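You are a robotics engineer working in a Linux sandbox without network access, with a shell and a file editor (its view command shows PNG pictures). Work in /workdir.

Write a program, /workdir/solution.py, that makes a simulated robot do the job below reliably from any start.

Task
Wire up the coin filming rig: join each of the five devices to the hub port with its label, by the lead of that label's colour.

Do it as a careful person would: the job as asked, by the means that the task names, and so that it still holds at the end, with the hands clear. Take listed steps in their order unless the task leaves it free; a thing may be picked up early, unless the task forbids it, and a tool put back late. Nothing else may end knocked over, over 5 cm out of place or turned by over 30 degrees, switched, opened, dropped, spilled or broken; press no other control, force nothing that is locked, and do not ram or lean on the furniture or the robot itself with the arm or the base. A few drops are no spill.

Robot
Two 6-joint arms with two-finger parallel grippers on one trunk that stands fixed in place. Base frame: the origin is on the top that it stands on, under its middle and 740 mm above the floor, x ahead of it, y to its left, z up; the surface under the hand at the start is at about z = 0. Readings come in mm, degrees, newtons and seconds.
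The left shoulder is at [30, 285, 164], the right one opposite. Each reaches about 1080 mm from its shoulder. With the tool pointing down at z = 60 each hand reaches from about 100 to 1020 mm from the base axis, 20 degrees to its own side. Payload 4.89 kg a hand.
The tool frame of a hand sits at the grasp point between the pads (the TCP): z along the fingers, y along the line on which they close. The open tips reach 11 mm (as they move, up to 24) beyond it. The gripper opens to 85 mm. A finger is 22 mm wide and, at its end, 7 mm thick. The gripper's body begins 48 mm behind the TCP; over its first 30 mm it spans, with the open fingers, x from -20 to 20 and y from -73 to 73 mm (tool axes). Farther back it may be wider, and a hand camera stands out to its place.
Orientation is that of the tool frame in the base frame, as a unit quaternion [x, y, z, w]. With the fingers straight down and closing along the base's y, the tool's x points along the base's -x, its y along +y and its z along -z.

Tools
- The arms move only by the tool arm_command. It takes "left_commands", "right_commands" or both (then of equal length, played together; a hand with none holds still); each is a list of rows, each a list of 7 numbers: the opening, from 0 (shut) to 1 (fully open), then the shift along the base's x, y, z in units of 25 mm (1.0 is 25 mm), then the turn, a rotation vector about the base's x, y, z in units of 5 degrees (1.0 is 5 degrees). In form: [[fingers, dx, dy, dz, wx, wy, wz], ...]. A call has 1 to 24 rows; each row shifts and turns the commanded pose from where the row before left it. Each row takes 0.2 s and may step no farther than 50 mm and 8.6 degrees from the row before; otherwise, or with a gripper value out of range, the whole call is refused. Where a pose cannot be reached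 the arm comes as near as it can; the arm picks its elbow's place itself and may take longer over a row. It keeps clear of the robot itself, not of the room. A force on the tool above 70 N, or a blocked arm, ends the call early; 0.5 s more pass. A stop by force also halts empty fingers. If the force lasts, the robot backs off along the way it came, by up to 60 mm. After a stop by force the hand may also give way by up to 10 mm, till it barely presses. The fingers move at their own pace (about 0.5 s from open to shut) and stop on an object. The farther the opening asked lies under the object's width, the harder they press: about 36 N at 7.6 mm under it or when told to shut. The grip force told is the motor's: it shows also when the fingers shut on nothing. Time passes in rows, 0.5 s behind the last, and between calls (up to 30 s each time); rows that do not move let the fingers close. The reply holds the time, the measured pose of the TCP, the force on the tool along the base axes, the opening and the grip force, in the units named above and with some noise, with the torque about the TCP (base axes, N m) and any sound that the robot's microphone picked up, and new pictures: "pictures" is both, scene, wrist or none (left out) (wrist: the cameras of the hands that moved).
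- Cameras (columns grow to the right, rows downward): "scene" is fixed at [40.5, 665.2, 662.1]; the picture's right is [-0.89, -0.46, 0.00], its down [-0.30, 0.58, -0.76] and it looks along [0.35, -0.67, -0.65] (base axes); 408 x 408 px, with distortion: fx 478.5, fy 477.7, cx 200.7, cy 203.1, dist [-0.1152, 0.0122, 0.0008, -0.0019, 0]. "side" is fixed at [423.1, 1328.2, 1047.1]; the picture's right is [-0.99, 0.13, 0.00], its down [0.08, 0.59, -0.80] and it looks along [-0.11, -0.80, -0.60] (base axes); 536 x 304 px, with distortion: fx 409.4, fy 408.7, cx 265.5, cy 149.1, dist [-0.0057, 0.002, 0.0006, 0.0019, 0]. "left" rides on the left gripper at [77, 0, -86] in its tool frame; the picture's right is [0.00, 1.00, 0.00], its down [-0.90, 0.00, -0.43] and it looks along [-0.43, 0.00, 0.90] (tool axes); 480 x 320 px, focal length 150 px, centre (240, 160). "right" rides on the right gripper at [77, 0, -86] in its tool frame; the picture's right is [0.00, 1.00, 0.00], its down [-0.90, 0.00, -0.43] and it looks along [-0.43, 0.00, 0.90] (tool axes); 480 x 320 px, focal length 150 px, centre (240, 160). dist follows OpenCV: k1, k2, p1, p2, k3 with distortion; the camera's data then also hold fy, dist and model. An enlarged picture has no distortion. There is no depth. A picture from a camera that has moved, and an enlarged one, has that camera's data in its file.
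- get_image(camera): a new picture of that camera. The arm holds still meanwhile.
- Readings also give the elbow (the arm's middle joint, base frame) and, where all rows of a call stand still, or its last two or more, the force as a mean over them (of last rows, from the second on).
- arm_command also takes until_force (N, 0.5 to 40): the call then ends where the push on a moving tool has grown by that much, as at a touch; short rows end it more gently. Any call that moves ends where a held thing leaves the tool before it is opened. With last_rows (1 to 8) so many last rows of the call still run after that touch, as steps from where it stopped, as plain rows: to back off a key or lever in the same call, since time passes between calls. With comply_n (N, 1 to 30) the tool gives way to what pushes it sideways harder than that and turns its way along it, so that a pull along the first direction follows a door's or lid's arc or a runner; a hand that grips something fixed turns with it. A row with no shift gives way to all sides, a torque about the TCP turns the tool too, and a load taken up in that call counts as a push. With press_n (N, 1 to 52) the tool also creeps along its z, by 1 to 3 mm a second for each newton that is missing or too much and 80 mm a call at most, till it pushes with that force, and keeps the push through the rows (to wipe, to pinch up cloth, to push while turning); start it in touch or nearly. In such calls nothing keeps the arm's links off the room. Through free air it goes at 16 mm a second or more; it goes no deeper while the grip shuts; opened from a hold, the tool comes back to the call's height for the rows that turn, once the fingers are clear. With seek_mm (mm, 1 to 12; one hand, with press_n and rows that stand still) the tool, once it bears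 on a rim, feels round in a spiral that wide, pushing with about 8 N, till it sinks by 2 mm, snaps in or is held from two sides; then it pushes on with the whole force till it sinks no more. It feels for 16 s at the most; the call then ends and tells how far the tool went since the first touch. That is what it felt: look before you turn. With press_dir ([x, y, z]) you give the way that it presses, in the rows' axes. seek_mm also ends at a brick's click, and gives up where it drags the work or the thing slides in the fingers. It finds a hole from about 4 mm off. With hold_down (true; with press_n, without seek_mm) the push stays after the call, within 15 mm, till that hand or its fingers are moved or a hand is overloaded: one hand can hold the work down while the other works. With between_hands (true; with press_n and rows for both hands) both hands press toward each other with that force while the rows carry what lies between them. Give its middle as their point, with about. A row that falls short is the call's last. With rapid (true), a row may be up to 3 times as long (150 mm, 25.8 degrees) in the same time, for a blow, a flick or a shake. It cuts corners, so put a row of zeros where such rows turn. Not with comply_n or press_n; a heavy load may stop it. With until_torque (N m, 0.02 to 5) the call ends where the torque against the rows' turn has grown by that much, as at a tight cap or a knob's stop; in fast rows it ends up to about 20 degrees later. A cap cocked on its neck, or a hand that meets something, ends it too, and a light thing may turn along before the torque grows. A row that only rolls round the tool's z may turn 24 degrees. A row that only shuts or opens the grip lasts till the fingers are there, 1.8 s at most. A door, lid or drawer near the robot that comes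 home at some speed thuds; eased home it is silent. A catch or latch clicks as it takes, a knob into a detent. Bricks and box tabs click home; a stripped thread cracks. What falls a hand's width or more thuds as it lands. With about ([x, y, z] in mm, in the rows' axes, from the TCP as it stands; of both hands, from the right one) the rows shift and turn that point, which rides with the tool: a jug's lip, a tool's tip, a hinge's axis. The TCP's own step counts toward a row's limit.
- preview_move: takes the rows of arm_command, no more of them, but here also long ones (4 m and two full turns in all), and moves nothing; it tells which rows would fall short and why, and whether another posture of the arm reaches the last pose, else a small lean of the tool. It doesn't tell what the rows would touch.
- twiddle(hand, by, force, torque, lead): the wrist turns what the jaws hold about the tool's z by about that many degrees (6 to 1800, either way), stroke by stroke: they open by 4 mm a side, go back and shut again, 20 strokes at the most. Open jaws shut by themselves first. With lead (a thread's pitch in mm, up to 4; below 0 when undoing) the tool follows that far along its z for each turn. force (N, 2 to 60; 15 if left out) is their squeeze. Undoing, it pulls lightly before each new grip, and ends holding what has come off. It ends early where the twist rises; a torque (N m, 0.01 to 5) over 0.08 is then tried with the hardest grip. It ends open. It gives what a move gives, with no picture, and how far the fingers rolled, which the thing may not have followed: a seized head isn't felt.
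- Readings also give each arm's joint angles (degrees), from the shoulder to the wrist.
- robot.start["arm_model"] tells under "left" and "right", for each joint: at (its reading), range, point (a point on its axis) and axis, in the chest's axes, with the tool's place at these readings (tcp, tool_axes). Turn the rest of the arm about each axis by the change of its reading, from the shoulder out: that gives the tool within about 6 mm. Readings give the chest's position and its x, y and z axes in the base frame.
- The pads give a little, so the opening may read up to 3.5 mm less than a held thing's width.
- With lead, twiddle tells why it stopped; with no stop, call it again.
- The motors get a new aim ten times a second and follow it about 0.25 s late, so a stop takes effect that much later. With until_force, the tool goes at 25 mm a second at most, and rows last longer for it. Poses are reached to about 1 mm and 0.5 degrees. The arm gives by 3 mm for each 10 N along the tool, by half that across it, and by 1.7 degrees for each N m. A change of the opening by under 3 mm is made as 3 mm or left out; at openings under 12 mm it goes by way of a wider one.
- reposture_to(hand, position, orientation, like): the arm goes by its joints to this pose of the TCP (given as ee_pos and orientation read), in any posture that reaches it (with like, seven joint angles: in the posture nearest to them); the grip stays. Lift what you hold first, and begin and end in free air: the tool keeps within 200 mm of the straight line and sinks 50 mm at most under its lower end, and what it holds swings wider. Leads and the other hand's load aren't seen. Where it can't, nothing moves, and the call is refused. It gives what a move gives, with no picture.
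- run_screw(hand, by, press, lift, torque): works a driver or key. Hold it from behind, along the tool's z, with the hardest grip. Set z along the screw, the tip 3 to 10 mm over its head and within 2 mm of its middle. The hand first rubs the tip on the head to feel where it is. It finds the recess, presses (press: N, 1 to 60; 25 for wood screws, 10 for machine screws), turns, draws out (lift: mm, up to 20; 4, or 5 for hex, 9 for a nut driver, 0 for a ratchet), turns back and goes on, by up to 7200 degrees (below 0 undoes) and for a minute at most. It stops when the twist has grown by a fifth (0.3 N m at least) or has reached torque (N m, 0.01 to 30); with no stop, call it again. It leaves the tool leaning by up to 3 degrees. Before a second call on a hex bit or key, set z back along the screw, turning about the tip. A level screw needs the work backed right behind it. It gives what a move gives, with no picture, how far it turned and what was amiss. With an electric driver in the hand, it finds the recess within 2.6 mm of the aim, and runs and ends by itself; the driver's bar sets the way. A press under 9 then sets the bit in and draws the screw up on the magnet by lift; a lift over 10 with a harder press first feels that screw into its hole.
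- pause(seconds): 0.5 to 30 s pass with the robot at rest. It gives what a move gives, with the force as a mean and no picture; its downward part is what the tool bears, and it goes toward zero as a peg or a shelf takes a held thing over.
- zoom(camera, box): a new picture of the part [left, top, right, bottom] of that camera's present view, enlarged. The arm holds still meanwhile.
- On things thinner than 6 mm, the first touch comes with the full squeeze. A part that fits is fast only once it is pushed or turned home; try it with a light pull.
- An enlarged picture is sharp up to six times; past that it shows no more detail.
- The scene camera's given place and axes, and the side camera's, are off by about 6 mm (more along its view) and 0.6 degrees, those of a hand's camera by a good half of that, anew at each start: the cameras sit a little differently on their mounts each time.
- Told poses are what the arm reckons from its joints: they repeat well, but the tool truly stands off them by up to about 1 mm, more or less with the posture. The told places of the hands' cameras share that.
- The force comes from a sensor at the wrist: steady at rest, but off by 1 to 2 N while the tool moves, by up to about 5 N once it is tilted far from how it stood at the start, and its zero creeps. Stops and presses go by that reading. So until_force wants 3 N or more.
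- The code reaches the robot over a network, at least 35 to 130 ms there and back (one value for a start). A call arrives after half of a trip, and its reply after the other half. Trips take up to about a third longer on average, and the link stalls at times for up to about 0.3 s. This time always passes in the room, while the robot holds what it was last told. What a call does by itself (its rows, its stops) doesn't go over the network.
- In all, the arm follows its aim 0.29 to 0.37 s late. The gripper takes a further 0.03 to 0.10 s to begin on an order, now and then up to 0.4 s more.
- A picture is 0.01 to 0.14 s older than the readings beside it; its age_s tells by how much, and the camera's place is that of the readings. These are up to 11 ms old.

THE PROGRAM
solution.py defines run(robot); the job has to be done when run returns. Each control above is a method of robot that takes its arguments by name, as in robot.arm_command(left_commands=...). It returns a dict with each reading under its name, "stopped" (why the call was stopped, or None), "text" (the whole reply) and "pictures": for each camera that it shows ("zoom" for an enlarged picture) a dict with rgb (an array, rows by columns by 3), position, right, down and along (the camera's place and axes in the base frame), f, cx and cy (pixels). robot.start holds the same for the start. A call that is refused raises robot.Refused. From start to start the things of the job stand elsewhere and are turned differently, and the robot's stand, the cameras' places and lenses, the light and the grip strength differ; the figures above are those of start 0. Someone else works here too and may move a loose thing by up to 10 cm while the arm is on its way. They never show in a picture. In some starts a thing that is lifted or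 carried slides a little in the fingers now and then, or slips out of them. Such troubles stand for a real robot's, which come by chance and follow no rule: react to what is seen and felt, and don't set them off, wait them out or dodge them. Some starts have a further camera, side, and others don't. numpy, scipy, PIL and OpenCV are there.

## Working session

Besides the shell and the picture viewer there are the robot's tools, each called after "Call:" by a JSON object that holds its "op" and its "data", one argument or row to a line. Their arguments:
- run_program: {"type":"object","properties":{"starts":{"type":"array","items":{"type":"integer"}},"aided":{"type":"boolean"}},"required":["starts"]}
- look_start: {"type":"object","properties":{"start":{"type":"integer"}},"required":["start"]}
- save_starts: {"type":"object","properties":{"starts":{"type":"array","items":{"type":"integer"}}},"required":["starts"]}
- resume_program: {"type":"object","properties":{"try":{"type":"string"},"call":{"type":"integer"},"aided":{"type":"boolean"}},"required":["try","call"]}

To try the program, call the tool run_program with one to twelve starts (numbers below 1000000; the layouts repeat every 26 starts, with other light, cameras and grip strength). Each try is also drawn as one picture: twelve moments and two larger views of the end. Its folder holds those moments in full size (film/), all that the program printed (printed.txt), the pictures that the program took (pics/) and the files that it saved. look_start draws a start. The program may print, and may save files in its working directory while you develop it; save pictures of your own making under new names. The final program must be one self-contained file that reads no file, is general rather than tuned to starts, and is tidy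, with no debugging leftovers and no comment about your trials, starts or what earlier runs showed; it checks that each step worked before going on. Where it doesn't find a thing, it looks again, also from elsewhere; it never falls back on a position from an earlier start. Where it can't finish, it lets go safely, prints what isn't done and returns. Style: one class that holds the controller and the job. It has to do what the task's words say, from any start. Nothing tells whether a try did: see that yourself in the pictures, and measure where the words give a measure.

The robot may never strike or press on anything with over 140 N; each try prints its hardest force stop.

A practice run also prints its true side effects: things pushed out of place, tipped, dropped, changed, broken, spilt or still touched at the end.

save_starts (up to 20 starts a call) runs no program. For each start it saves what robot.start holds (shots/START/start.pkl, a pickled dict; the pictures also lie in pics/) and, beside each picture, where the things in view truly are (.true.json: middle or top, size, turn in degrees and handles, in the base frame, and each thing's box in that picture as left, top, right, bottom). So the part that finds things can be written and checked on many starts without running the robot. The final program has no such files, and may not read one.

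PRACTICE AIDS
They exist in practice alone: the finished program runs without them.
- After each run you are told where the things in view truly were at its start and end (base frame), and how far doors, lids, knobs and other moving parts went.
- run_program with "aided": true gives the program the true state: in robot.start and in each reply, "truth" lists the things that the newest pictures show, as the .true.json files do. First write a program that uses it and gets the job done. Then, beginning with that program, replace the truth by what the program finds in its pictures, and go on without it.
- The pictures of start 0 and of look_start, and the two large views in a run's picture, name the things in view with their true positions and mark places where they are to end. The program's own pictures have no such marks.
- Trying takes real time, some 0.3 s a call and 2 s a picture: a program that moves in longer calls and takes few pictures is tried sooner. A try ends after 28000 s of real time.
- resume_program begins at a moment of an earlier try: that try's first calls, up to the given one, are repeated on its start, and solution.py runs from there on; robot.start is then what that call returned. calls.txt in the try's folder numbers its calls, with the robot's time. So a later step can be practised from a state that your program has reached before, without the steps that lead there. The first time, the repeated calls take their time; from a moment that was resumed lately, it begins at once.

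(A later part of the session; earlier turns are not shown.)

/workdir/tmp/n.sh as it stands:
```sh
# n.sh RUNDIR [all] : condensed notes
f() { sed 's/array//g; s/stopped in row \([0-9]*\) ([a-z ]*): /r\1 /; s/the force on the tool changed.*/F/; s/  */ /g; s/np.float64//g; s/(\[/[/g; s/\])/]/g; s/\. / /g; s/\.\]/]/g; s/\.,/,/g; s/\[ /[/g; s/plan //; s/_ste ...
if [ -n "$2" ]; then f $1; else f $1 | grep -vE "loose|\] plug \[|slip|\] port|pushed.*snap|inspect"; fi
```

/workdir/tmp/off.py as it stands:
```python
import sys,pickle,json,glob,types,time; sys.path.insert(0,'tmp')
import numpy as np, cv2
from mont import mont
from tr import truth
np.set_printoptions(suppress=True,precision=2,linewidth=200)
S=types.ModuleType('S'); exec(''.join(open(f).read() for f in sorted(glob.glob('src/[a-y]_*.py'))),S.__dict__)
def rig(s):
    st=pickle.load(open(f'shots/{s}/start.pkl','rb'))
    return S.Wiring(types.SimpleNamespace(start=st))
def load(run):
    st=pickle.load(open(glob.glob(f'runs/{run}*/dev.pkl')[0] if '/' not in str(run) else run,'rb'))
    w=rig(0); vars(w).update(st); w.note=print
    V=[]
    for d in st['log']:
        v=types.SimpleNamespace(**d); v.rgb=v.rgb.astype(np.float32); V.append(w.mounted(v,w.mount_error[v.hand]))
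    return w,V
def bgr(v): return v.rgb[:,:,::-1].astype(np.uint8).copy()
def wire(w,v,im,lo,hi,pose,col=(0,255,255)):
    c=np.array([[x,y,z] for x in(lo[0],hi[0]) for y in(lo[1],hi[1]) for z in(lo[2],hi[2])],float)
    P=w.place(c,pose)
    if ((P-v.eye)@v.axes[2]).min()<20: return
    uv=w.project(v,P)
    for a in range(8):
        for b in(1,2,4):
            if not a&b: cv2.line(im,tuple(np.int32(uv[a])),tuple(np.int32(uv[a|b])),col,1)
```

```bash
cd /workdir; cat src/d_survey.py src/e_plan.py
```

```text
    # ------------------------------------------------------------------ taking stock

    def name_ports(self, ports):
        """The poses of the boxes that these ports belong to."""
        def hub_from(colour, pose):
            return self.beside(pose, np.array([0, -self.slots[colour], 0, 0, 0, 0]))

        def neighbours(pose):
            return any(abs(np.linalg.norm(other[:2] - pose[:2]) - PORT_PITCH) < 4 for *_, other in ports)

        on_hub = [(colour, pose) for _, colour, pose in ports if neighbours(pose)]
        if not self.slots and {colour for colour, _ in on_hub} == set(COLOURS):
            order = sorted(COLOURS, key=lambda c: np.median([p[1] for k, p in on_hub if k == c]))
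            self.slots = {colour: PORT_PITCH * (k - 2) for k, colour in enumerate(order)}
        boxes = {}
        if self.slots and on_hub:
            boxes["hub"] = np.median([hub_from(*port) for port in on_hub], 0)
        hub = boxes.get("hub", self.boxes.get("hub"))
        for _, colour, pose in sorted(ports, key=lambda port: port[0]):
            if hub is not None and not neighbours(pose) and np.linalg.norm(pose[:2] - hub[:2]) > 110:
                boxes[colour] = pose
        return boxes

    def find_boxes(self):
        """Find the hub and the devices, from farther places where one is missing."""
        ports = []
        for shift, pitch in ((0, -15), (-50, -8), (50, -8), (-110, -20)):
            self.move_both({hand: [self.home(hand, pitch) + [0, shift * SIDE[hand], 0, 0, 0, 0]]
                            for hand in HANDS})
            for hand in HANDS:
                for y in (-170, 30, 230):
                    view = self.look(hand, [390, self.pose[hand][1] - y * SIDE[hand], 36], 330)
                    ports += self.spot_ports(view)
            self.boxes.update(self.name_ports(ports))
            if len(self.boxes) == len(BOXES):
                break
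        if "hub" not in self.boxes:
            raise RuntimeError("the hub is not to be seen")
        self.bench = np.array([
            max(self.place([[BOX_DEPTH, y * BOXES[name][1], 0] for y in (-1, 1)], box)[:, 0].max()
                for name, box in self.boxes.items()) - BOX_DEPTH,
            np.median([box[1] - BOXES[name][2] for name, box in self.boxes.items()])])

    def calibrate(self, hand, rise):
        """Work out how a camera sits on its hand by looking at the hub from several sides."""
        offsets, sightings = list(self.slots.values()), []
        for stand in ([-90, 60, 100, -65, 0, -15], [-120, 0, 150, 0, 0, -15],
                      [-75, 0, 65, 0, 0, -35], [-90, -60, 100, 65, 0, -15])[::SIDE[hand]]:
            goal = self.beside(self.boxes["hub"], stand + self.shift(z=rise))
            if self.clearance(hand, goal, self.pose[OTHER[hand]])[0] < 5:
                continue
            self.travel(hand, goal)
            view = self.look(hand, self.boxes["hub"][:3] + [0, 0, 10], 215)
            hub = self.name_ports(self.spot_ports(view)).get("hub")
            if hub is not None:
                hub, quality, edges = self.fit_ports(view, hub, offsets)
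                if quality > 0.45:
                    sightings.append((view, edges))
                    self.boxes["hub"] = hub
        if len(sightings) < 3:
            return False

        def misfit(free):
            hub = [*free[6:8], PORT_HEIGHT, free[8], 0, 0]
            return np.concatenate([self.rim_misfit(self.mounted(view, free[:6]), hub, *edges)
                                   for view, edges in sightings] + [free[:6] / [4, 4, 6, .1, .1, .1]])

        fit = least_squares(misfit, np.r_[np.zeros(6), self.boxes["hub"][[0, 1, 3]]], loss="soft_l1")
        if np.std(fit.fun) > 0.8:
            return False
        self.mount_error[hand] = fit.x[:6]
        self.calibrated.add(hand)
        self.boxes["hub"] = np.array([*fit.x[6:8], PORT_HEIGHT, fit.x[8], 0, 0])
        return True

    def look_round(self, hand):
        """A chart of the bench as a hand sees it from where it is."""
        return self.chart([self.zoom(hand, (column, row), 180)
                           for column in (160, 320) for row in (60, 140)])

    def port(self, colour, name):
        box = self.shift(*self.boxes[name][:2], PORT_HEIGHT, self.boxes[name][3])
        return self.beside(box, self.shift(y=self.slots[colour] if name == "hub" else 0))

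    def seat(self, colour, name):
        """The pose of a plug that is home in a port."""
        return self.beside(self.port(colour, name), self.shift(-HOUSING_LENGTH / 2))

    def free_ports(self, colour):
        """The boxes whose port of this colour is still empty, from right to left."""
        names = [name for name in (colour, "hub") if name in self.boxes and (colour, name) not in self.filled]
        return sorted(names, key=lambda name: self.boxes[name][1])

    def go_home(self):
        for hand in sorted(HANDS, key=lambda hand: self.pose[hand][2]):
            self.travel(hand, self.home(hand))

    def look_from_elsewhere(self, hand):
        """A chart of the bench from a place picked at random."""
        places = self.home(hand) + self.random.normal(0, [50, 140, 0, 20, 0, 5], (30, 6))
        self.travel(hand, self.roomiest(hand, places))
        chart = self.look_round(hand)
        self.travel(hand, self.home(hand))
        return chart

    def seats_seen(self, chart, colour):
        """Where on a chart the plugs of a colour show that are in their ports."""
        eye = chart.views[0].eye
        seats = [self.seat(*port) for port in self.filled if port[0] == colour]
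        return [np.r_[eye + (seat[:3] - eye) * (eye[2] - 6) / (eye[2] - seat[2]), seat[3:]] for seat in seats]

    @staticmethod
    def unlikeness(pose, other):
        """How far apart two poses are, with a half turn counting as 90 mm."""
        return np.linalg.norm(pose[:2] - other[:2]) + abs((pose[3] - other[3] + 180) % 360 - 180) / 2

    def loose_plugs(self, charts):
        """The plugs that these charts show lying on the bench: the likeliest, one for each free port."""
        found = [SimpleNamespace(colour=colour, pose=pose, quality=quality, chart=self.widened(chart, charts))
                 for chart in charts for colour in filter(self.free_ports, COLOURS)
                 for quality, pose in self.spot_plugs(chart, colour)
                 if all(self.unlikeness(pose, seat) > 26 for seat in self.seats_seen(chart, colour))]
        plugs = []
        for plug in sorted(found, key=lambda plug: np.linalg.norm(plug.pose[:3] - plug.chart.views[0].eye) / 500
                           - plug.quality + 0.25 * self.misses_near(plug.colour, plug.pose)):
            alike = [other for other in plugs if other.colour == plug.colour]
            if (len(alike) < len(self.free_ports(plug.colour))
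                    and all(np.linalg.norm(plug.pose[:3] - other.pose[:3]) > 14 for other in alike)):
                plugs.append(plug)
        return plugs

    def loose_ends(self, charts):
        """Where the leads that are still to be plugged in pass out of sight, as plugs of no quality."""
        ends = []
        for colour in filter(self.free_ports, COLOURS):
            chart = self.widened(max(charts, key=lambda chart: chart.masks[colour].sum()), charts)
            cells = np.argwhere(chart.masks[colour]) - [0, BENCH[1]]
            if len(cells) == 0:
                continue
            lead = max((self.trace(chart, colour, self.shift(*cell, 6, self.random.uniform(0, 360)))
                        for cell in self.random.choice(cells, 200)), key=len)
            poses = []
            for _ in range(2):
                poses.append(lead[-1] + self.shift(yaw=180))
                lead = self.trace(chart, colour, poses[-1])
            for seat in self.seats_seen(chart, colour):
                poses = [max(poses, key=lambda pose: self.unlikeness(pose, seat))]
            ends += [SimpleNamespace(colour=colour, pose=pose, quality=0, chart=chart) for pose in poses]
        return ends

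    def inspect(self):
        """Look which ports hold a plug, and which of these plugs are not home."""
        self.find_boxes()
        top = np.mgrid[-11:4:2, -3:4:2, 6:7].reshape(3, -1).T
        for name, box in self.boxes.items():
            slots = self.slots if name == "hub" else {name: 0}
            view = self.look(HANDS[int(box[1] < 0)], box, 215)
            pose, quality, _ = self.fit_ports(view, box, slots.values())
            if quality > 0.6:
                self.boxes[name] = pose
            for colour in slots:
                port, seat, likeness = (colour, name), self.seat(colour, name), self.likeness(view.rgb, colour)
                relief = self.sample(likeness, self.project(view, self.place(top, seat))) - np.median(likeness)
                share = np.mean(relief > LEAST_RELIEF[colour])
                plug, outline = self.fit_plug([view], colour, seat, SEATED)
                depth, _, _, skew, _, _ = self.offset(seat, plug)
                self.note("inspect", *port, quality, share, -depth, skew, outline)
                if share < (0.35 if port in self.filled else 0.8) or (outline < 0.55 and depth > 2):
                    self.filled.discard(port)
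                    self.ajar.discard(port)
                elif port not in self.filled or (quality > 0.6 and (depth < -0.9 or abs(skew) > 4.5)):
                    self.filled.add(port)
                    self.ajar.add(port)
                elif quality > 0.6:
                    self.ajar.discard(port)
        self.heard, self.in_doubt = "", False

    # ------------------------------------------------------------------ choosing what to do

    def taken(self, plug):
        """A map of where leads lie, without this plug and the lead just behind it.

        Plugs in their ports count double, since they stand higher.
        """
        own = np.zeros(plug.chart.seen.shape, np.uint8)
        spine = np.array([self.place([x, 0, 0], plug.pose) for x in (20, -13)]
                         + [pose[:3] for pose in plug.lead[:44]])
        cells = np.int32(spine[:, 1::-1] + [BENCH[1], 0])
        cv2.polylines(own, [cells[:2]], False, 1, PLUGS[plug.colour][0] + 9)
        cv2.polylines(own, [cells[1:]], False, 1, 13)
        own = own.astype(bool) & plug.chart.masks[plug.colour]
        taken = np.float32(np.any(list(plug.chart.masks.values()), 0) & ~own)
        for port in self.filled:
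            stub = self.place([[0, 0, 0], [-60, 0, 0]], self.port(*port))
            cv2.polylines(taken, [np.int32(stub[:, 1::-1] + [BENCH[1], 0])], False, 2, 20)
        return taken

    def crowding(self, plug, pose, width):
        """The share of the room that the fingers need around a pose which leads take up."""
        half = width / 2 + FINGER_GAP + 11
        room = np.mgrid[-16:17:2, -half:half + 1, 0:1].reshape(3, -1).T
        return self.lookup(plug.taken, self.place(room, pose)).mean()

    def destination(self, plug, plugs):
        """The box for a plug, such that its lead ends up in a plain bend."""
        names = self.free_ports(plug.colour)
        mates = [other for other in plugs if other.colour == plug.colour and other is not plug
                 and bool(other.quality) == bool(plug.quality)]
        if len(names) == 1 or not mates:
            return min(names, key=lambda name: np.linalg.norm(self.boxes[name][:2] - plug.pose[:2]))
        left = self.axes(plug.pose)[:, 1] + self.axes(mates[0].pose)[:, 1] + [0, 0.3, 0]
        return names[int(left @ (plug.pose - mates[0].pose)[:3] > 0)]

    def anchor(self, colour):
        """The port in which one end of a lead already sits, or None."""
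        return next((self.port(*port) for port in self.filled if port[0] == colour), None)

    def unwound(self, plug):
        """A plug's pose with its yaw counted so that turning it to its port leaves no loop."""
        anchor = self.anchor(plug.colour)
        middle = 0 if anchor is None else 70 * np.sign(self.port(plug.colour, plug.name)[1] - anchor[1])
        return plug.pose + self.shift(yaw=360 * np.round((middle - plug.pose[3]) / 360))

    def grasps(self, width, yaws=(0,), rolls=(0,), pitches=PITCHES):
        """Poses of a hand in the frame of a plug or a lead, with the fingertips just off the bench."""
        grasps = np.array([self.shift(-3 * (width > CORD), 0, 0, yaw, roll, pitch)
                           for yaw in yaws for roll in rolls for pitch in pitches])
        grasps[:, 2] = self.lowest(width, grasps) - HOUSING_HEIGHT / 2
        return grasps

    @staticmethod
    def lowest(width, poses):
        """The least height of hand poses at which the open fingers keep off the bench."""
        tilts = np.abs(np.sin(np.radians(poses[..., 4:])))
        return tilts @ [width / 2 + FINGER_GAP + 6, 11] + (1.5 if width > CORD else 0.9)

    def strain(self, hand, frames, grasps, touching=None):
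        """How cramped an arm is, by parking place of the other hand, frame and grasp."""
        poses = self.beside(np.asarray(frames)[..., None, :], grasps)
        room = self.clearance(hand, poses.reshape(-1, 6), self.parking(OTHER[hand]), touching)
        room = room.reshape(-1, *poses.shape[:-1])
        return np.where(room < LEAST_ROOM, np.inf, np.maximum(MARGIN - room, 0))

    def hold_costs(self, poses, width, grasps):
        """The cost of taking something up, by hand, parking place, its pose and the grasp."""
        poses = np.atleast_2d(poses)
        awkward = np.abs(grasps[:, 3:] - [0, 0, -15 * (width > CORD)]) @ [0.02, 1.0, 0.3]
        costs = np.array([self.strain(hand, [poses, poses + self.shift(z=45)], grasps).max(1)
                          - SIDE[hand] * poses[:, 1:2] / 100 for hand in HANDS])
        return costs + awkward + 2 * np.arange(costs.shape[1])[:, None, None]

    def port_costs(self, plug):
        """The cost of holding a plug at its port, by hand, parking place, its one pose and the grasp."""
        width, _, tip = PLUGS[plug.colour]
        seat = self.seat(plug.colour, plug.name)
        frames = self.beside(seat, [self.shift(), self.shift(-tip - 5), self.shift(-tip - 5, 0, 30)])
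        return np.array([self.strain(hand, frames, self.grasps(width), plug.name).max(1, keepdims=True)
                         - SIDE[hand] * seat[1] / 100 for hand in HANDS])

    def plug_costs(self, plug, poses):
        """The cost of taking a plug straight to its port, by hand, parking place, pose and grasp."""
        width = PLUGS[plug.colour][0]
        return self.port_costs(plug) + self.hold_costs(poses, width, self.grasps(width))

    def cheapest(self, action, plug, costs, grasps, pose, width, goal):
        """The cheapest step from a pose to a goal for which the arm also has its ways, or None."""
        best = costs.min(2)
        for side, rank in sorted(np.argwhere(best < np.inf), key=lambda index: best[tuple(index)])[:5]:
            hand, grasp = HANDS[side], grasps[costs[side, rank].argmin()]
            home, (rest, park) = self.home(hand), self.parking(OTHER[hand])[[0, rank]]
            lifted, arrived = self.beside([pose + self.shift(z=45), goal], grasp)
            trips = ((hand, lifted, arrived, park, CEILING), (hand, home, lifted, park, 400),
                     (hand, arrived, home, park, 400), (OTHER[hand], rest, park, home, 400))
            if all(self.route(*trip, LEAST_ROOM, 3) for trip in trips):
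                return SimpleNamespace(action=action, colour=plug.colour, name=plug.name, pose=pose, width=width,
                                       goal=goal, hand=hand, park=park, grasp=grasp, held=None)
        return None

    def plug_step(self, plug):
        """A step that takes a plug straight to its port, or None."""
        width, _, tip = PLUGS[plug.colour]
        goal = self.beside(self.seat(plug.colour, plug.name), self.shift(-tip - 5, 0, 30))
        return self.cheapest(self.plug_in, plug, plug.costs, self.grasps(width), plug.pose, width, goal)

    def press_step(self, colour, name):
        """A step that presses home a plug which stands out of its port, or None."""
        plug, width = SimpleNamespace(colour=colour, name=name), PLUGS[colour][0]
        pose, grasps = self.beside(self.seat(colour, name), self.shift(-3)), self.grasps(width)
        costs = self.port_costs(plug)[:, :, 0] + 0.3 * np.abs(grasps[:, 5] + 15)
        return self.cheapest(self.press_again, plug, costs, grasps, pose, width, pose + self.shift(z=45))

    def is_slack(self, colour, start, goal, length):
        """Whether a point that has this much lead to its plugged end may go from start to goal."""
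        anchor = self.anchor(colour)
        return anchor is None or (np.linalg.norm(goal[:2] - anchor[:2])
                                  < max(np.linalg.norm(start[:2] - anchor[:2]), 0.7 * length))

    def handles(self, plug, most_crowding):
        """Where a plug can be moved by: its housing, and straight stretches of its lead."""
        stretch = np.outer(range(-10, 11, 2), [1, 0, 0])
        spots = [(0, plug.pose, PLUGS[plug.colour][0])] if plug.quality else []
        spots += [(20 + 5 * index, plug.lead[index], CORD) for index in range(4, min(len(plug.lead), 70), 3)
                  if self.lookup(plug.chart.masks[plug.colour], self.place(stretch, plug.lead[index])).mean() > 0.7]
        for along, pose, width in spots:
            crowding, misses = self.crowding(plug, pose, width), self.misses_near(plug.colour, pose)
            if crowding + 0.05 * misses > most_crowding:
                continue
            grasps = self.grasps(width, (0, 180, -180), (0, -8, 8) if width > CORD else (0,), (-20, -10, 0, 10, 20))
            costs = self.hold_costs(pose, width, grasps)[:, :, 0]
            costs += 150 * crowding + 25 * misses + 0.2 * max(along - 220, 0)
            if costs.min() < np.inf:
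                yield SimpleNamespace(along=along, pose=pose, width=width, grasps=grasps, costs=costs)

    def shift_step(self, plug, most_crowding):
        """A step that brings a plug to where it lies free and can go to its port, or None.

        Held near, a plug goes along with the hand and turns as its lead swings. Held far
        behind, it only follows a pull.
        """
        moves = np.array([[far * np.cos(way), far * np.sin(way)] for way in np.radians(range(0, 360, 30))
                          for far in (60, 90, 125, 165, 210)])
        ahead, aside = moves.T
        offsets = np.c_[moves, 0 * ahead, np.clip(0.4 * aside, -70, 70), 0 * moves]
        goals = self.beside(plug.pose, offsets)
        doubts = [self.shift(12, 0, 0, 20), self.shift(-12, 12, 0, -20), self.shift(0, -12)]
        landings = np.concatenate([goals + doubt for doubt in doubts])
        hopeless = 50 + 0.1 * np.linalg.norm(goals[:, :2] - [self.bench[0] - 130, 0], axis=1)
        worth = self.plug_costs(plug, landings).min((0, 1, 3)).reshape(len(doubts), -1)
        worth = np.minimum(worth, hopeless).mean(0)
        worth += [200 * self.crowding(plug, goal, PLUGS[plug.colour][0] + 14) for goal in goals]
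        worth += 0.04 * np.hypot(ahead, aside) + self.random.uniform(0, 2, len(goals))
        worth[self.lookup(plug.chart.seen, goals) < 1] = np.inf
        options = []
        for handle in self.handles(plug, most_crowding):
            loose = min(handle.along / 140, 1)
            costs = worth + handle.costs.min() + 4 * loose + (1 - loose) * 0.12 * np.maximum(-ahead, 0)
            costs += max(loose, (handle.along / 140) ** 2) * (0.15 * np.abs(aside) + 0.4 * np.maximum(ahead, 0))
            frame = plug.pose + self.shift(yaw=loose * (handle.pose[3] - plug.pose[3]))
            moved = self.beside(frame, offsets * [1, 1, 1, 1 - loose, 1, 1])
            options += [(cost, handle, goal) for cost, goal
                        in zip(costs, self.beside(moved, self.offset(frame, handle.pose)))
                        if cost < np.inf and self.is_slack(plug.colour, handle.pose, goal, LEAD - handle.along)]
        for _, handle, goal in sorted(options, key=lambda option: option[0])[:60]:
            costs = np.maximum(handle.costs, self.hold_costs(goal, handle.width, handle.grasps)[:, :, 0])
            step = self.cheapest(self.lay_aside, plug, costs, handle.grasps, handle.pose, handle.width,
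                                 goal + self.shift(z=25))
            if step:
                return step
        return None

    def misses_near(self, colour, pose, reach=15):
        """How often a lead has been gone for at about this place without ending in a port."""
        return sum(colour == other and np.linalg.norm(place[:2] - pose[:2]) < reach for other, place in self.misses)

    def would_cover(self, plug, plugs):
        """In how many ways a lead would come to lie over other plugs: with this end in, and with both."""
        seat = self.seat(plug.colour, plug.name)
        line = self.way([seat, self.beside(seat, self.shift(-55)), plug.lead[:30][-1]], 10)
        span = [self.port(plug.colour, name)[1] for name in (plug.colour, "hub") if name in self.boxes]
        others = [other for other in plugs if other is not plug and other.quality]
        return (any(cdist(line[:, :2], [other.pose[:2]]).min() < 34 for other in others)
                + any(other.pose[0] > seat[0] - 100 and min(span) - 20 < other.pose[1] < max(span) + 20
                      for other in others if other.colour != plug.colour))

    def choose(self, plugs):
        """The next step. A lead that is begun goes first, then the farthest, so that none gets buried."""
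        tasks = []
        for plug in plugs:
            plug.name = self.destination(plug, plugs)
            plug.pose = self.unwound(plug)
            plug.lead = self.trace(plug.chart, plug.colour, plug.pose)
            plug.taken, plug.costs = self.taken(plug), self.plug_costs(plug, plug.pose)[:, :, 0]
            rank = (1500 * len(self.free_ports(plug.colour)) - 3 * np.mean(plug.lead[:40], 0)[0]
                    + 450 * self.would_cover(plug, plugs) + 300 * max(1.8 - plug.quality, 0)
                    + 100 * self.misses_near(plug.colour, plug.pose, np.inf))
            hindrance = (2500 * self.crowding(plug, plug.pose, PLUGS[plug.colour][0])
                         + 300 * self.misses_near(plug.colour, plug.pose) + 12 * max(plug.costs.min() - 20, 0))
            tasks += [(rank + 400, self.shift_step, plug, 0.08), (rank + 1000, self.shift_step, plug, np.inf)]
            if plug.quality and hindrance < np.inf:
                tasks.append((rank + hindrance, self.plug_step, plug))
        for _, plan, plug, *limits in sorted(tasks, key=lambda task: task[0]):
            step = plan(plug, *limits)
            self.note("plan", plan.__name__, plug.colour, plug.name, plug.pose[[0, 1, 3]].round(), plug.quality, self.crowding(plug, plug.pose, PLUGS[plug.colour][0]), step and (step.width, step.hand, step.grasp[3:], step.park[:2], step.pose[[0, 1, 3]].round(), step.goal[[0, 1, 3]].round()))
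            if step:
                return step
        return None
```

```bash
cd /workdir; cat src/f_work.py
```

```text
    # ------------------------------------------------------------------ handling a plug

    def roomiest(self, hand, poses):
        """The first of these poses that leaves the arm good room, else the one that leaves most."""
        return poses[np.argmax(np.minimum(self.clearance(hand, poses, self.pose[OTHER[hand]]), MARGIN))]

    def raised(self, hand, pose, height):
        """A pose up to this much higher, as far as that leaves the arm room."""
        return self.roomiest(hand, pose + np.outer([1, 0.5, 0], self.shift(z=height)))

    def measure_plug(self, step):
        """Bring the hand over a plug, looking at it from two places on the way."""
        hand, colour, level = step.hand, step.colour, step.pose[2]

        def laid(pose):
            return self.fit_plug(views, colour, np.r_[pose[:2], level, pose[3], 0, 0], LYING)

        hovers = [self.beside(step.pose, step.grasp + self.shift(x, side * y, 55, pitch=pitch))
                  for y in (70, 45, 20) for x, pitch in ((0, 5), (20, 10), (-20, 0)) for side in (-1, 1)]
        self.travel(hand, self.roomiest(hand, hovers))
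        views = [self.look(hand, step.pose, 90)]
        guesses = self.beside(step.pose, [self.shift(x, y) for x in (0, -6, 6) for y in (0, -6, 6)])
        pose, quality = max((laid(self.fit_plug(views, colour, guess, LOOSE)[0]) for guess in guesses),
                            key=lambda fit: fit[1] - 0.01 * self.unlikeness(fit[0], step.pose))
        if quality > 0.3:
            self.travel(hand, self.beside(pose, step.grasp) + self.shift(z=25))
            views.append(self.look(hand, pose, 70))
            pose, quality = self.fit_plug(views, colour, pose, LOOSE)
            self.note("loose", pose, quality)
            if pose[2] < level + 1.3 and (np.abs(pose[4:]) < 4).all():
                pose, quality = laid(pose)
        if quality < 0.6:
            self.note("lost", pose, quality)
            raise RuntimeError(f"the {colour} plug is not as it was seen")
        step.pose = pose * [1, 1, 1, 1, 0, 1]
        self.note("plug", step.pose, quality)

    def measure_lead(self, step):
        """Bring the hand over a stretch of lead and look where exactly that lies."""
        self.travel(step.hand, self.beside(step.pose, step.grasp) + self.shift(z=45))
        view = self.look(step.hand, step.pose, 130)
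        image = cv2.GaussianBlur(self.likeness(view.rgb, step.colour), (0, 0), 2) / LEAST_RELIEF[step.colour]
        offsets = np.array([self.shift(y=y, yaw=yaw) for y in range(-14, 15) for yaw in (0, -12, 12, -24, 24)])
        options, strips = self.beside(step.pose, offsets), np.mgrid[-12:13:3, -6:7:6, -3:-2].T[0]
        level = self.sample(image, self.project(view, np.array([self.place(strips, pose) for pose in options])))
        ridge = np.nan_to_num(level[:, 1] - level[:, ::2].max(1))
        shares = np.clip(ridge, 0, 1).mean(1)
        best = np.argmax(shares + 0.1 * np.clip(ridge, 0, 3).mean(1) - 0.01 * np.abs(offsets[:, 1]))
        if shares[best] < 0.5:
            raise RuntimeError(f"the {step.colour} lead is not as it was seen")
        step.pose = options[best]

    def take(self, step):
        """Close the fingers on a plug's housing or on a lead; above other leads, if some lie there."""
        hand, width = step.hand, step.width
        self.travel(OTHER[hand], step.park)
        self.opening[hand] = wide = max(width, 9) + 2 * FINGER_GAP
        (self.measure_plug if width > CORD else self.measure_lead)(step)
        goal = self.beside(step.pose, step.grasp)
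        goal[2] = max(goal[2], self.lowest(width, goal))
        if self.clearance(hand, goal, step.park, step.name)[0] < 0:
            raise RuntimeError(f"the {step.colour} lead lies out of reach")
        self.settle(hand, goal + self.shift(z=14))
        if not self.play({hand: self.eased(hand, [self.pose[hand] - self.shift(z=14)], 4)}, until_force=6):
            self.note("blocked", self.measured(hand)[2] - goal[2])
            if self.pose[hand][2] > goal[2] + CORD + 0.5:
                raise RuntimeError(f"something lies beside the {step.colour} lead")
            self.move(hand, self.pose[hand] + self.shift(z=0.7))
        if self.grip(hand, 0) > width + 2 and width > CORD:
            self.note("pinched", self.state[hand + "_opening"])
            self.grip(hand, wide)
            self.move(hand, goal + self.shift(z=CORD - 0.5))
            self.grip(hand, 0)
        if not -3.5 < self.state[hand + "_opening"] - width < 2:
            self.note("opening", self.state[hand + "_opening"])
            raise RuntimeError(f"the fingers have not closed on the {step.colour} lead as they should")
        step.held = self.offset(self.measured(hand, goal[3]), step.pose) * [1, 0, 1, 0, 0, 1]

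    def lay_down(self, step, pose):
        """Carry what the hand holds to a pose on the bench."""
        goal = self.beside(pose, step.grasp)
        self.carry(step.hand, goal + self.shift(z=25))
        self.play({step.hand: self.eased(step.hand, [goal + self.shift(z=1)], 5)}, until_force=6)

    def lay_aside(self, step):
        """Move a plug or a lead to a handier place."""
        self.take(step)
        self.move(step.hand, self.pose[step.hand] + self.shift(z=25), step=15.0, until_force=6)
        self.lay_down(step, step.goal - self.shift(z=25))
        self.misses.append((step.colour, step.pose))
        self.let_go(step)

    def ends_in_hand(self, step):
        """How far the hand's camera sees the two ends of the held housing from where they should be."""
        expected = self.beside(self.measured(step.hand), step.held)
        view = self.look(step.hand, expected, 70)
        pose, _ = self.fit_plug([view], step.colour, expected, HELD)
        ends = np.array([[HOUSING_LENGTH, 0, HOUSING_HEIGHT]]) * [[0.5], [-0.5]]
        rows = [self.project(view, self.place(ends, plug))[:, 1] for plug in (pose, expected)]
        return np.subtract(*rows) * self.pixel_size(view, expected[:3])

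    def before_port(self, step, gap, side=0.0, rise=0.0):
        """The hand pose that holds the plug's tip this far in front of its port."""
        plug = self.beside(self.seat(step.colour, step.name), self.shift(-gap - PLUGS[step.colour][2], side, rise))
        return self.beside(plug, self.offset(step.held, np.zeros(6)))

    def carry(self, hand, goal):
        """Carry a plug low over the bench, stopping if its lead catches."""
        self.travel(hand, goal, ceiling=CEILING, step=25.0, until_force=6)

    def measure_port(self, step):
        """Carry the plug to where the camera sees past it to the port, and measure the port."""
        hand, near = step.hand, np.sign(self.pose[step.hand][1] - self.port(step.colour, step.name)[1]) or 1
        for sides in ((near, -near), (-near, near)):
            stands = [self.before_port(step, gap, side * 68, 38) * [1, 1, 1, 1, 1, lean]
                      for lean, gap in ((1, 25), (1, 12), (0.5, 12), (0, 12), (1, 50)) for side in sides]
            stand = self.roomiest(hand, stands)
            self.carry(hand, self.raised(hand, stand, 30))
            self.move(hand, stand, step=15.0, until_force=6)
            port = self.port(step.colour, step.name)
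            view = self.look(hand, port[:3] + [0, 0, 10], 110)
            pose, quality, _ = self.fit_ports(view, port, [0])
            if quality < 0.75:
                ports = [port for port in self.spot_ports(view) if port[1] == step.colour]
                quality, _, pose = max(ports, key=lambda port: port[0], default=(0, None, None))
            if quality > 0.7:
                self.note("port", pose[:4], self.offset(port, pose)[[0, 1, 3]], quality)
                self.move_box(step.colour, step.name, pose)
                return
        raise RuntimeError(f"the {step.colour} port of the {BOXES[step.name][0]} is not where it was")

    def move_box(self, colour, name, port):
        """Take note that a port of a box now has this pose."""
        self.boxes[name] = self.beside(port, self.offset(self.port(colour, name), self.boxes[name]))

    def push(self, step, slowly=False, **options):
        """Push the plug along its port, and tell if it snapped in. Its box may slide back to the rail."""
        hand, port, before = step.hand, self.port(step.colour, step.name), len(self.heard)
        far = 17 if slowly else max(self.bench[0] - port[0], 0) + PLUGS[step.colour][2] + 25
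        goal = self.pose[hand] + far * self.shift(*self.axes(port)[:, 0])
        for _ in range(4):
            rows = self.way([self.pose[hand], goal], 0.75 if slowly else 3.0)[1:]
            self.play({hand: rows}, until_force=35 if slowly else 30, **options)
            if "limit" not in str(self.state["stopped"]):
                break
        self.note("pushed", self.offset(self.seat(step.colour, step.name), self.beside(self.measured(hand), step.held)), self.heard[before:], self.state[hand + "_wrist_force"])
        return "snap" in self.heard[before:].rpartition("pop")[2]

    def is_entered(self, step):
        """Whether the plug's tip is in the port; it then can't be lowered."""
        hand = step.hand
        self.move(hand, self.pose[hand] - self.shift(*self.axes(self.port(step.colour, step.name))[:, 0]))
        start = self.pose[hand]
        entered = not self.play({hand: self.way([start, start - self.shift(z=5)], 0.5)[1:]}, until_force=5)
        self.note("entered", entered, self.measured(hand)[2] - start[2], self.state[hand + "_wrist_force"])
        self.move(hand, self.pose[hand] + self.shift(z=0.5) if entered else start)
        return entered

    def plug_in(self, step):
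        """Take a plug to its port and push it home, trying a little lower and higher if need be."""
        hand, colour, name = step.hand, step.colour, step.name
        self.take(step)
        first = self.ends_in_hand(step)
        self.move(hand, self.raised(hand, self.pose[hand] + self.shift(z=45), 35), step=15.0, until_force=6)
        for rise in (0, 1.5, -1.5):
            self.measure_port(step)
            ends = self.ends_in_hand(step)
            self.note("slip", ends - first, first)
            if np.minimum(np.abs(ends - first), np.abs(ends)).max() > 2.2:
                raise RuntimeError(f"the {colour} plug has slid in the fingers")
            self.move(hand, self.before_port(step, 5, rise=30), self.before_port(step, 5, rise=rise),
                      step=20.0, until_force=6)
            self.settle(hand, self.before_port(step, 3, rise=rise))
            snapped = self.push(step)
            entered = snapped or self.is_entered(step)
            if snapped or (entered and (self.push(step, True) or self.push(step, True, comply_n=4))):
                return self.leave_in_port(step)
            self.move(hand, self.before_port(step, 5, rise=rise), self.before_port(step, 5, rise=30), step=10.0)
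            if entered:
                break
        raise RuntimeError(f"the {colour} plug does not go into the {BOXES[name][0]}")

    def leave_in_port(self, step):
        """Let go of a plug that has been pushed home, and take note of where its box has slid."""
        port = self.port(step.colour, step.name)
        slid = self.offset(self.seat(step.colour, step.name), self.beside(self.measured(step.hand), step.held))
        back = max(min(slid[0], self.bench[0] - port[0]) - 1, 0)
        self.move_box(step.colour, step.name, self.beside(port, self.shift(back, slid[1])))
        self.filled.add((step.colour, step.name))
        self.let_go(step)

    def press_again(self, step):
        """Take a plug that stands out of its port or askew, straighten it and push it home."""
        self.pressed.append((step.colour, step.name))
        self.in_doubt = True
        self.take(step)
        straight = self.before_port(step, 2 - PLUGS[step.colour][2])
        self.play({step.hand: self.way([self.pose[step.hand], straight], 1.0, 2.0)[1:]}, until_force=15)
        if not self.push(step):
            self.push(step, True)
        self.leave_in_port(step)

    def let_go(self, step):
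        """Open the fingers a little and draw the hand up."""
        step.held = None
        self.grip(step.hand, max(step.width, self.state[step.hand + "_opening"], 10) + 2 * FINGER_GAP)
        here, other = self.pose[step.hand], self.pose[OTHER[step.hand]]
        ahead = self.shift(*self.axes(here * [0, 0, 0, 1, 0, 0])[:, 0])
        ways = [[here + first * ahead, here + last * ahead + self.shift(z=50)]
                for first, last in ((0, 0), (-8, -8), (-16, -16), (0, 15), (-16, -30))]
        rooms = [self.clearance(step.hand, self.way([here, *way], 5)[-9:], other).min() for way in ways]
        self.move(step.hand, *ways[np.argmax(np.minimum(rooms, 12))], step=15.0)

    def put_back(self, step):
        """After a setback, lay a plug that is still held back where it lay, and let go."""
        hand = step.hand
        if step.held is not None and self.state[hand + "_opening"] > 1.5:
            try:
                self.lay_down(step, step.pose)
            except RuntimeError:
                self.play({hand: self.eased(hand, [np.r_[self.pose[hand][:2], 8, self.pose[hand][3:]]], 5)},
                          until_force=6)
        if step.held is not None or self.pose[hand][2] < 25:
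            self.let_go(step)

    # ------------------------------------------------------------------ the job

    def prepare(self):
        """Raise the hands, find the boxes and calibrate both cameras on the hub."""
        self.move_both({hand: [self.shift(*self.pose[hand][:2], max(self.pose[hand][2], 320)),
                               self.home(hand) + self.shift(z=70)] for hand in HANDS})
        self.find_boxes()
        for hand in HANDS:
            any(self.calibrate(hand, rise) for rise in (0, 20, 45))
            self.travel(hand, self.home(hand))
        self.find_boxes()
        self.note({k[0]: v[[0, 1, 3]].round().astype(int).tolist() for k, v in self.boxes.items()}, self.bench, self.calibrated)

    def next_step(self):
        """Take stock and say what to do next; None if nothing is to be seen that can be done."""
        self.go_home()
        if self.in_doubt or "pop" in self.heard or not any(map(self.free_ports, COLOURS)):
            self.inspect()
            self.go_home()
        step = next(filter(None, (self.press_step(*port) for port in sorted(self.ajar)
                                  if self.pressed.count(port) < 5)), None)
        if step or not any(map(self.free_ports, COLOURS)):
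            return step
        charts = [self.look_round(hand) for hand in HANDS]
        plugs = self.loose_plugs(charts)
        begun = {colour for colour in COLOURS if len(self.free_ports(colour)) == 1}
        if begun <= {plug.colour for plug in plugs if self.misses_near(plug.colour, plug.pose) < 3}:
            step = self.choose(plugs)
        if step is None:
            charts += [self.look_from_elsewhere(hand) for hand in HANDS]
            step = self.choose(self.loose_plugs(charts) + self.loose_ends(charts))
        return step

    def undone(self):
        """The ports that have no plug home in them."""
        return [(colour, name) for colour in COLOURS for name in (colour, "hub")
                if (colour, name) not in self.filled - self.ajar]

    def attempt(self, action, *arguments):
        """Do something, and tell whether it went without a setback."""
        try:
            action(*arguments)
        except (RuntimeError, self.robot.Refused) as setback:
            self.note("SETBACK", setback)
            self.in_doubt = True
            return False
        return True

    def rise(self):
        """Open the fingers and draw each hand straight up."""
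        for hand in HANDS:
            self.grip(hand, max(self.state[hand + "_opening"], 27))
            if self.pose[hand][2] < 200:
                self.move(hand, self.pose[hand] + self.shift(z=40), step=15.0, until_force=15)

    def clear_hands(self):
        """Bring both hands up and away from the rig."""
        for _ in range(3):
            if self.attempt(self.go_home):
                return
            self.attempt(self.rise)

    def advance(self):
        """Take the next step; after a setback, put down what is held."""
        step = self.next_step()
        if step:
            self.idle = 0
            if not self.attempt(step.action, step):
                self.misses.append((step.colour, step.pose))
                self.put_back(step)

    def work(self):
        """Do the job, and say what is left of it."""
        if any(self.attempt(self.prepare) for _ in range(3)):
            self.in_doubt = False
            for _ in range(50):
                self.idle += 1
                if not self.attempt(self.advance):
                    self.clear_hands()
                if self.idle >= (4 if self.undone() or self.in_doubt else 1):
                    break
        self.clear_hands()
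        self.note("filled", 10 - len(self.undone()))
        for colour, name in self.undone():
            print(f"Not done: the {colour} lead is not home in the {BOXES[name][0]}.")
```

```bash
cd /workdir; sh tmp/n.sh 034_start120 | cut -c1-190 | tail -90
```

```text
[750] shift white white [370 208 78] 0 0.91 None
[750] shift white white [370 208 78] 0 0.91 None
[763] shift white white [335 73 -143] 1.47 0.36 None
[763] shift white white [371 206 79] 0 0.79 None
[763] shift white white [335 73 -143] 1.47 0.36 (20 left [0 0 -10] [270 -286] [335 73 -143] [312 18 -131])
[775] lost [338.09 70.96 5.69 -125.76 5.05 2.99] 0.27
[775] SETBACK the white plug is not as it was seen
[800] shift white white [336 64 -147] 1.76 0.35 None
[800] shift white white [336 64 -147] 1.76 0.35 (20 left [0 0 -10] [270 -286] [336 64 -147] [309 11 -135])
[807] lost [335.3 59.07 6.02 -156.9 0.06 0.01] 0.29
[807] SETBACK the white plug is not as it was seen
[833] shift white white [368 204 83] 0 0.66 None
[833] shift white white [368 204 83] 0 0.66 None
[847] shift white white [369 205 80] 0 0.72 None
[847] plug white white [31 -70 -216] 1.56 0.03 (20 left [0 0 -25] [270 -286] [31 -70 -216] [388 -134 1])
[858] lost [31.51 -65.25 6.06 -248.21 0.25 -0.06] 0.16
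[858] SETBACK the white plug is not as it was seen
[884] shift white white [365 207 84] 0 0.74 None
[884] shift white white [365 207 84] 0 0.74 (5 right [0 0 20] [270 286] [392 15 159] [345 -23 159])
[895] SETBACK the white lead is not as it was seen
[921] shift white white [338 59 -165] 1.74 0.29 None
[921] shift white white [395 23 -222] 0 1.1 None
[921] shift white white [338 59 -165] 1.74 0.29 (5 left [0 0 20] [270 -286] [376 73 -144] [319 52 -144])
[941] SETBACK the left arm was stopped on its way (r4 F
[977] pushed [1.07 0.06 0.28 -0.2 -0.03 0.69] [-1.4 -1.4 -0.9]
[981] pushed [1.19 0.08 0.61 -0.08 -0.05 1.73] [-1.8 -0.7 -0.2]
[1011] pushed [0.79 0.29 0 -0.3 0.06 0.91] [-1.7 -1.1 -1.1]
[1015] pushed [0.81 0.29 0.3 -0.3 0.05 1.61] [-1.5 -0.6 -0.7]
[1039] shift white white [400 -311 -84] 1.61 0.0 None
[1039] shift white white [364 217 -166] 0 0.85 None
[1039] shift white white [400 -311 -84] 1.61 0.0 None
[1039] shift white white [364 217 -166] 0 0.85 None
[1053] shift white white [338 55 -134] 1.97 0.31 None
[1053] shift white white [327 39 -182] 0 0.13 None
[1053] shift white white [338 55 -134] 1.97 0.31 (20 left [0 0 -10] [270 -286] [338 55 -134] [281 38 -146])
[1064] lost [337.41 42.5 8.65 -150.73 -4.56 15.58] 0.57
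[1064] SETBACK the white plug is not as it was seen
[1090] shift white white [339 54 -135] 2.03 0.28 None
[1090] shift white white [339 54 -135] 2.03 0.28 (20 left [0 0 -10] [270 -286] [339 54 -135] [281 39 -147])
[1098] lost [342.54 54.77 5.96 -134.52 0.02 0.01] 0.26
[1098] SETBACK the white plug is not as it was seen
[1122] shift white white [339 39 -142] 1.43 0.43 None
[1122] shift white white [410 -6 -48] 0 1.0 None
[1122] shift white white [339 39 -142] 1.43 0.43 (20 left [0 0 -10] [270 -286] [339 39 -142] [292 2 -142])
[1134] lost [338.88 43.72 8.28 -153.42 -7.88 3.03] 0.48
[1134] SETBACK the white plug is not as it was seen
[1156] shift white white [338 40 -156] 1.51 0.38 None
[1156] shift white white [327 40 -183] 0 0.11 None
[1156] shift white white [338 40 -156] 1.51 0.38 (20 left [0 0 -10] [270 -286] [338 40 -156] [283 16 -156])
[1168] lost [338.26 43.77 7.15 -149.62 -7.52 0.1 ] 0.49
[1168] SETBACK the white plug is not as it was seen
[1192] shift white white [339 55 -135] 1.99 0.3 None
[1192] shift white white [339 55 -135] 1.99 0.3 (20 left [0 0 -10] [270 -286] [339 55 -135] [297 13 -135])
[1202] lost [337.05 42.53 6.15 -133.35 8.19 5.44] 0.41
[1202] SETBACK the white plug is not as it was seen
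[1225] shift white white [339 54 -134] 2.01 0.29 None
[1225] shift white white [327 39 -183] 0 0.11 None
[1225] shift white white [339 54 -134] 2.01 0.29 (5 left [0 0 20] [270 -286] [363 85 -121] [324 40 -121])
[1245] SETBACK the left arm was stopped on its way (r5 F
[1280] pushed [0.75 0.1 0.38 0.34 0.14 0.9 ] [-0.9 -0.6 -0.8]
[1284] pushed [0.82 0.05 0.69 0.21 0.04 2.05] [-1.2 -1.1 -0.7]
[1312] pushed [0.51 0.04 0.1 -0.2 0.04 0.61] [-1.4 0.0 -0.6]
[1317] pushed [0.59 0.04 0.42 -0.2 0.04 1.76] [-1.4 -0.5 -0.1]
[1341] shift white white [333 53 -137] 2.05 0.1 None
[1341] shift white white [333 53 -137] 2.05 0.1 (20 left [0 0 -10] [270 -286] [333 53 -137] [289 12 -137])
[1351] lost [331.2 41.9 6.39 -137.24 6.68 -0.87] 0.41
[1351] SETBACK the white plug is not as it was seen
[1374] shift white white [332 41 -151] 1.78 0.23 None
[1374] shift white white [332 41 -151] 1.78 0.23 (20 left [0 0 -10] [270 -286] [332 41 -151] [329 -84 -108])
[1385] lost [333.16 41.06 8.41 -161.07 -11.32 0.3 ] 0.38
[1385] SETBACK the white plug is not as it was seen
[1410] shift white white [332 41 -149] 1.83 0.22 None
[1410] shift white white [332 41 -149] 1.83 0.22 (5 left [0 0 20] [270 -286] [362 67 -123] [330 104 -140])
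[1422] blocked 6.88
[1422] SETBACK something lies beside the white lead
[1452] pushed [0.66 -0.34 -0.33 -0.18 -0.07 0.7 ] [-2.0 0.2 1.2]
[1457] pushed [0.66 -0.35 -0.33 -0.43 -0.27 0.69] [-2.2 0.6 1.1]
[1471] shift white white [318 37 -147] 1.81 0.1 None
[1471] plug white white [318 37 -147] 1.81 0.1 (20 left [0 0 -15] [270 -286] [318 37 -147] [388 -134 1])
[1481] lost [318.38 39.56 9.26 -148.4 -3.89 12.59] 0.58
[1481] SETBACK the white plug is not as it was seen
[1495] plug white white [318 50 -137] 1.94 0.0 (20 left [0 0 -15] [270 -286] [318 50 -137] [388 -134 1])
[1505] lost [316.34 35.71 6.43 -161.62 -6.11 6.53] 0.43
[1505] SETBACK the white plug is not as it was seen
[1519] shift white white [317 36 -158] 1.83 0.12 None
[1519] plug white white [317 36 -158] 1.83 0.12 (20 left [0 0 -15] [270 -286] [317 36 -158] [388 -134 1])
[1559] pushed [-4.9 0.06 -0.6 -0.09 0.33 0.66] [2.7 0.2 -1.8]
[1562] entered True -0.3 [0.8 -0.1 -0.5]
[1568] pushed [-2.53 -0.11 -0.26 -0.09 0.32 1.02] [0.1 0.1 -1.5]
[1588] filled 10
```

```bash
cd /workdir; cat tmp/fails.py; python3 tmp/fails.py "not as it was seen" 12 034_start120; ls runs | tail -3
```

```text
# fails.py PATTERN run... : the last picture before each matching setback
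import sys,re; sys.path.insert(0,'tmp')
from off import *
def before(run,pat):
    w,V=load(f'runs/{run}/dev.pkl'); out=[]
    for l in open(f'runs/{run}/notes.txt'):
        if 'SETBACK' in l and re.search(pat,l):
            c=float(l[1:l.index(']')]); i=[i for i,v in enumerate(V) if v.clock<c+.55 and v.tag in('measure_plug','measure_lead','ends_in_hand','measure_port')][-1]
            out.append((w,V,i,c))
    return out
if __name__=='__main__':
    ims=[];lab=[]
    for run in sys.argv[3:]:
        for w,V,i,c in before(run,sys.argv[1])[:int(sys.argv[2])]: ims.append(bgr(V[i]));lab.append(f'{run[4:]} {c:.0f} #{i}')
    mont(ims,'tmp/m1.png',4,.66,lab)
034_start121
034_start124
034_start127
```

View /workdir/tmp/m1.png

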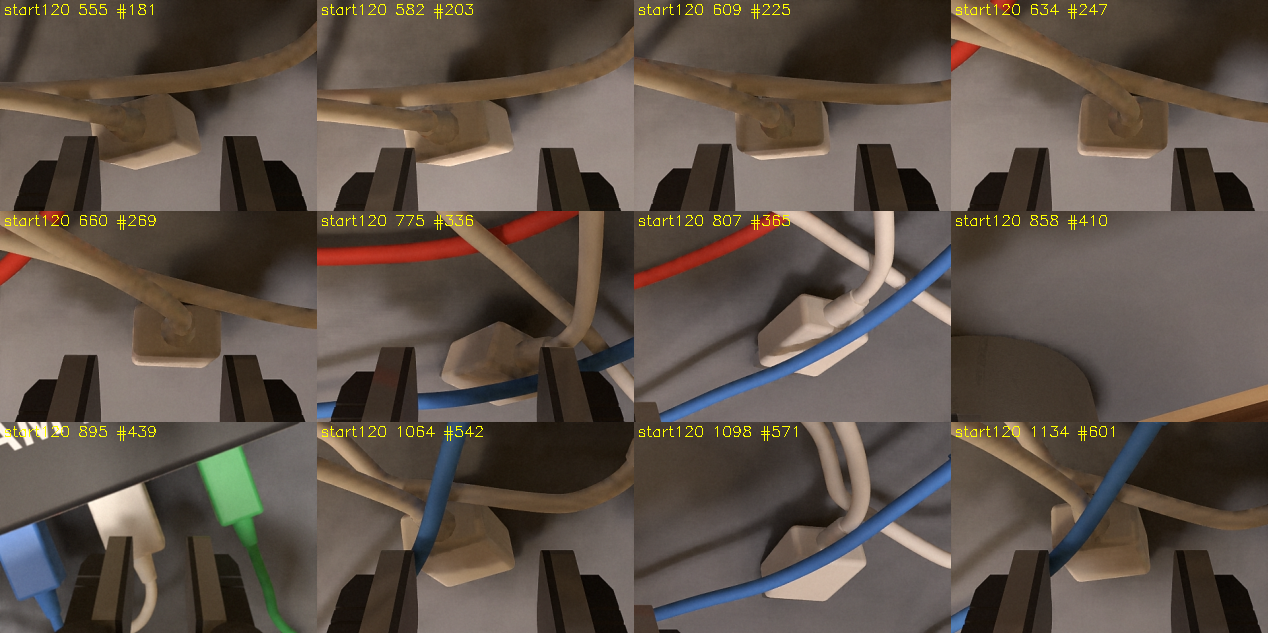

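```bash
cd /workdir; for d in runs/030_* runs/034_*; do echo -n "$d: "; echo -n "$(tail -1 $d/notes.txt) setbacks $(grep -c SETBACK $d/notes.txt) "; echo "$(grep SETBACK $d/notes.txt | sed -E 's/.*SETBACK //; s/(yellow|red|blue|white|green|left|right) //; s/\(.*//' | sort | uniq -c | tr -s ' ' | tr '\n' ';')"; done; head -3 runs/034_start120/calls.txt; awk 'NR>1' runs/034_start120/calls.txt | grep -nE " (54[0-9]|105[0-9])\.[0-9]" | cut -c1-100 | head
```

```text
runs/030_start1: [813] filled 10 setbacks 0 
runs/030_start14: [529] filled 10 setbacks 0 
runs/030_start16: [807] filled 10 setbacks 3  1 something lies beside the lead; 2 the arm was stopped on its way ;
runs/030_start19: [804] filled 10 setbacks 8  7 the arm was stopped on its way ; 1 the lead lies out of reach;
runs/030_start20: [685] filled 10 setbacks 1  1 the arm was stopped on its way ;
runs/030_start21: [640] filled 10 setbacks 0 
runs/030_start22: [570] filled 10 setbacks 0 
runs/030_start23: [577] filled 10 setbacks 0 
runs/030_start24: [606] filled 10 setbacks 0 
runs/030_start25: [679] filled 10 setbacks 1  1 the plug does not go into the ring light;
runs/030_start4: [524] filled 10 setbacks 0 
runs/030_start9: [871] filled 10 setbacks 5  2 something lies beside the lead; 1 the fingers have not closed on the lead as they should; 1 the lead lies out of reach; 1 the plug is not as it was seen;
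runs/034_start104: [695] filled 10 setbacks 2  1 the arm was stopped on its way ; 1 the lead lies out of reach;
runs/034_start106: [662] filled 10 setbacks 0 
runs/034_start109: [615] filled 10 setbacks 0 
runs/034_start110: [646] filled 10 setbacks 1  1 the plug does not go into the video camera;
runs/034_start111: [722] filled 10 setbacks 1  1 something lies beside the lead;
runs/034_start114: [934] filled 10 setbacks 4  2 something lies beside the lead; 2 the arm was stopped on its way ;
runs/034_start115: [844] filled 10 setbacks 1  1 the arm was stopped on its way ;
runs/034_start119: [613] filled 10 setbacks 1  1 the fingers have not closed on the lead as they should;
runs/034_start120: [1588] filled 10 setbacks 21  1 something lies beside the lead; 2 the arm was stopped on its way ; 1 the lead is not as it was seen; 17 the plug is not as it was seen;
runs/034_start121: [745] filled 10 setbacks 0 
runs/034_start124: [558] filled 10 setbacks 0 
runs/034_start127: [611] filled 10 setbacks 1  1 the arm was stopped on its way ;
1 3.5 s arm_command
2 5.3 s arm_command
3 5.4 s zoom
362:363 540.0 s zoom
363:364 541.9 s arm_command
364:365 543.6 s arm_command
365:366 543.7 s zoom
366:367 543.8 s zoom
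367:368 543.9 s zoom
368:369 543.9 s zoom
369:370 544.4 s zoom
370:371 544.5 s zoom
371:372 544.6 s zoom
```

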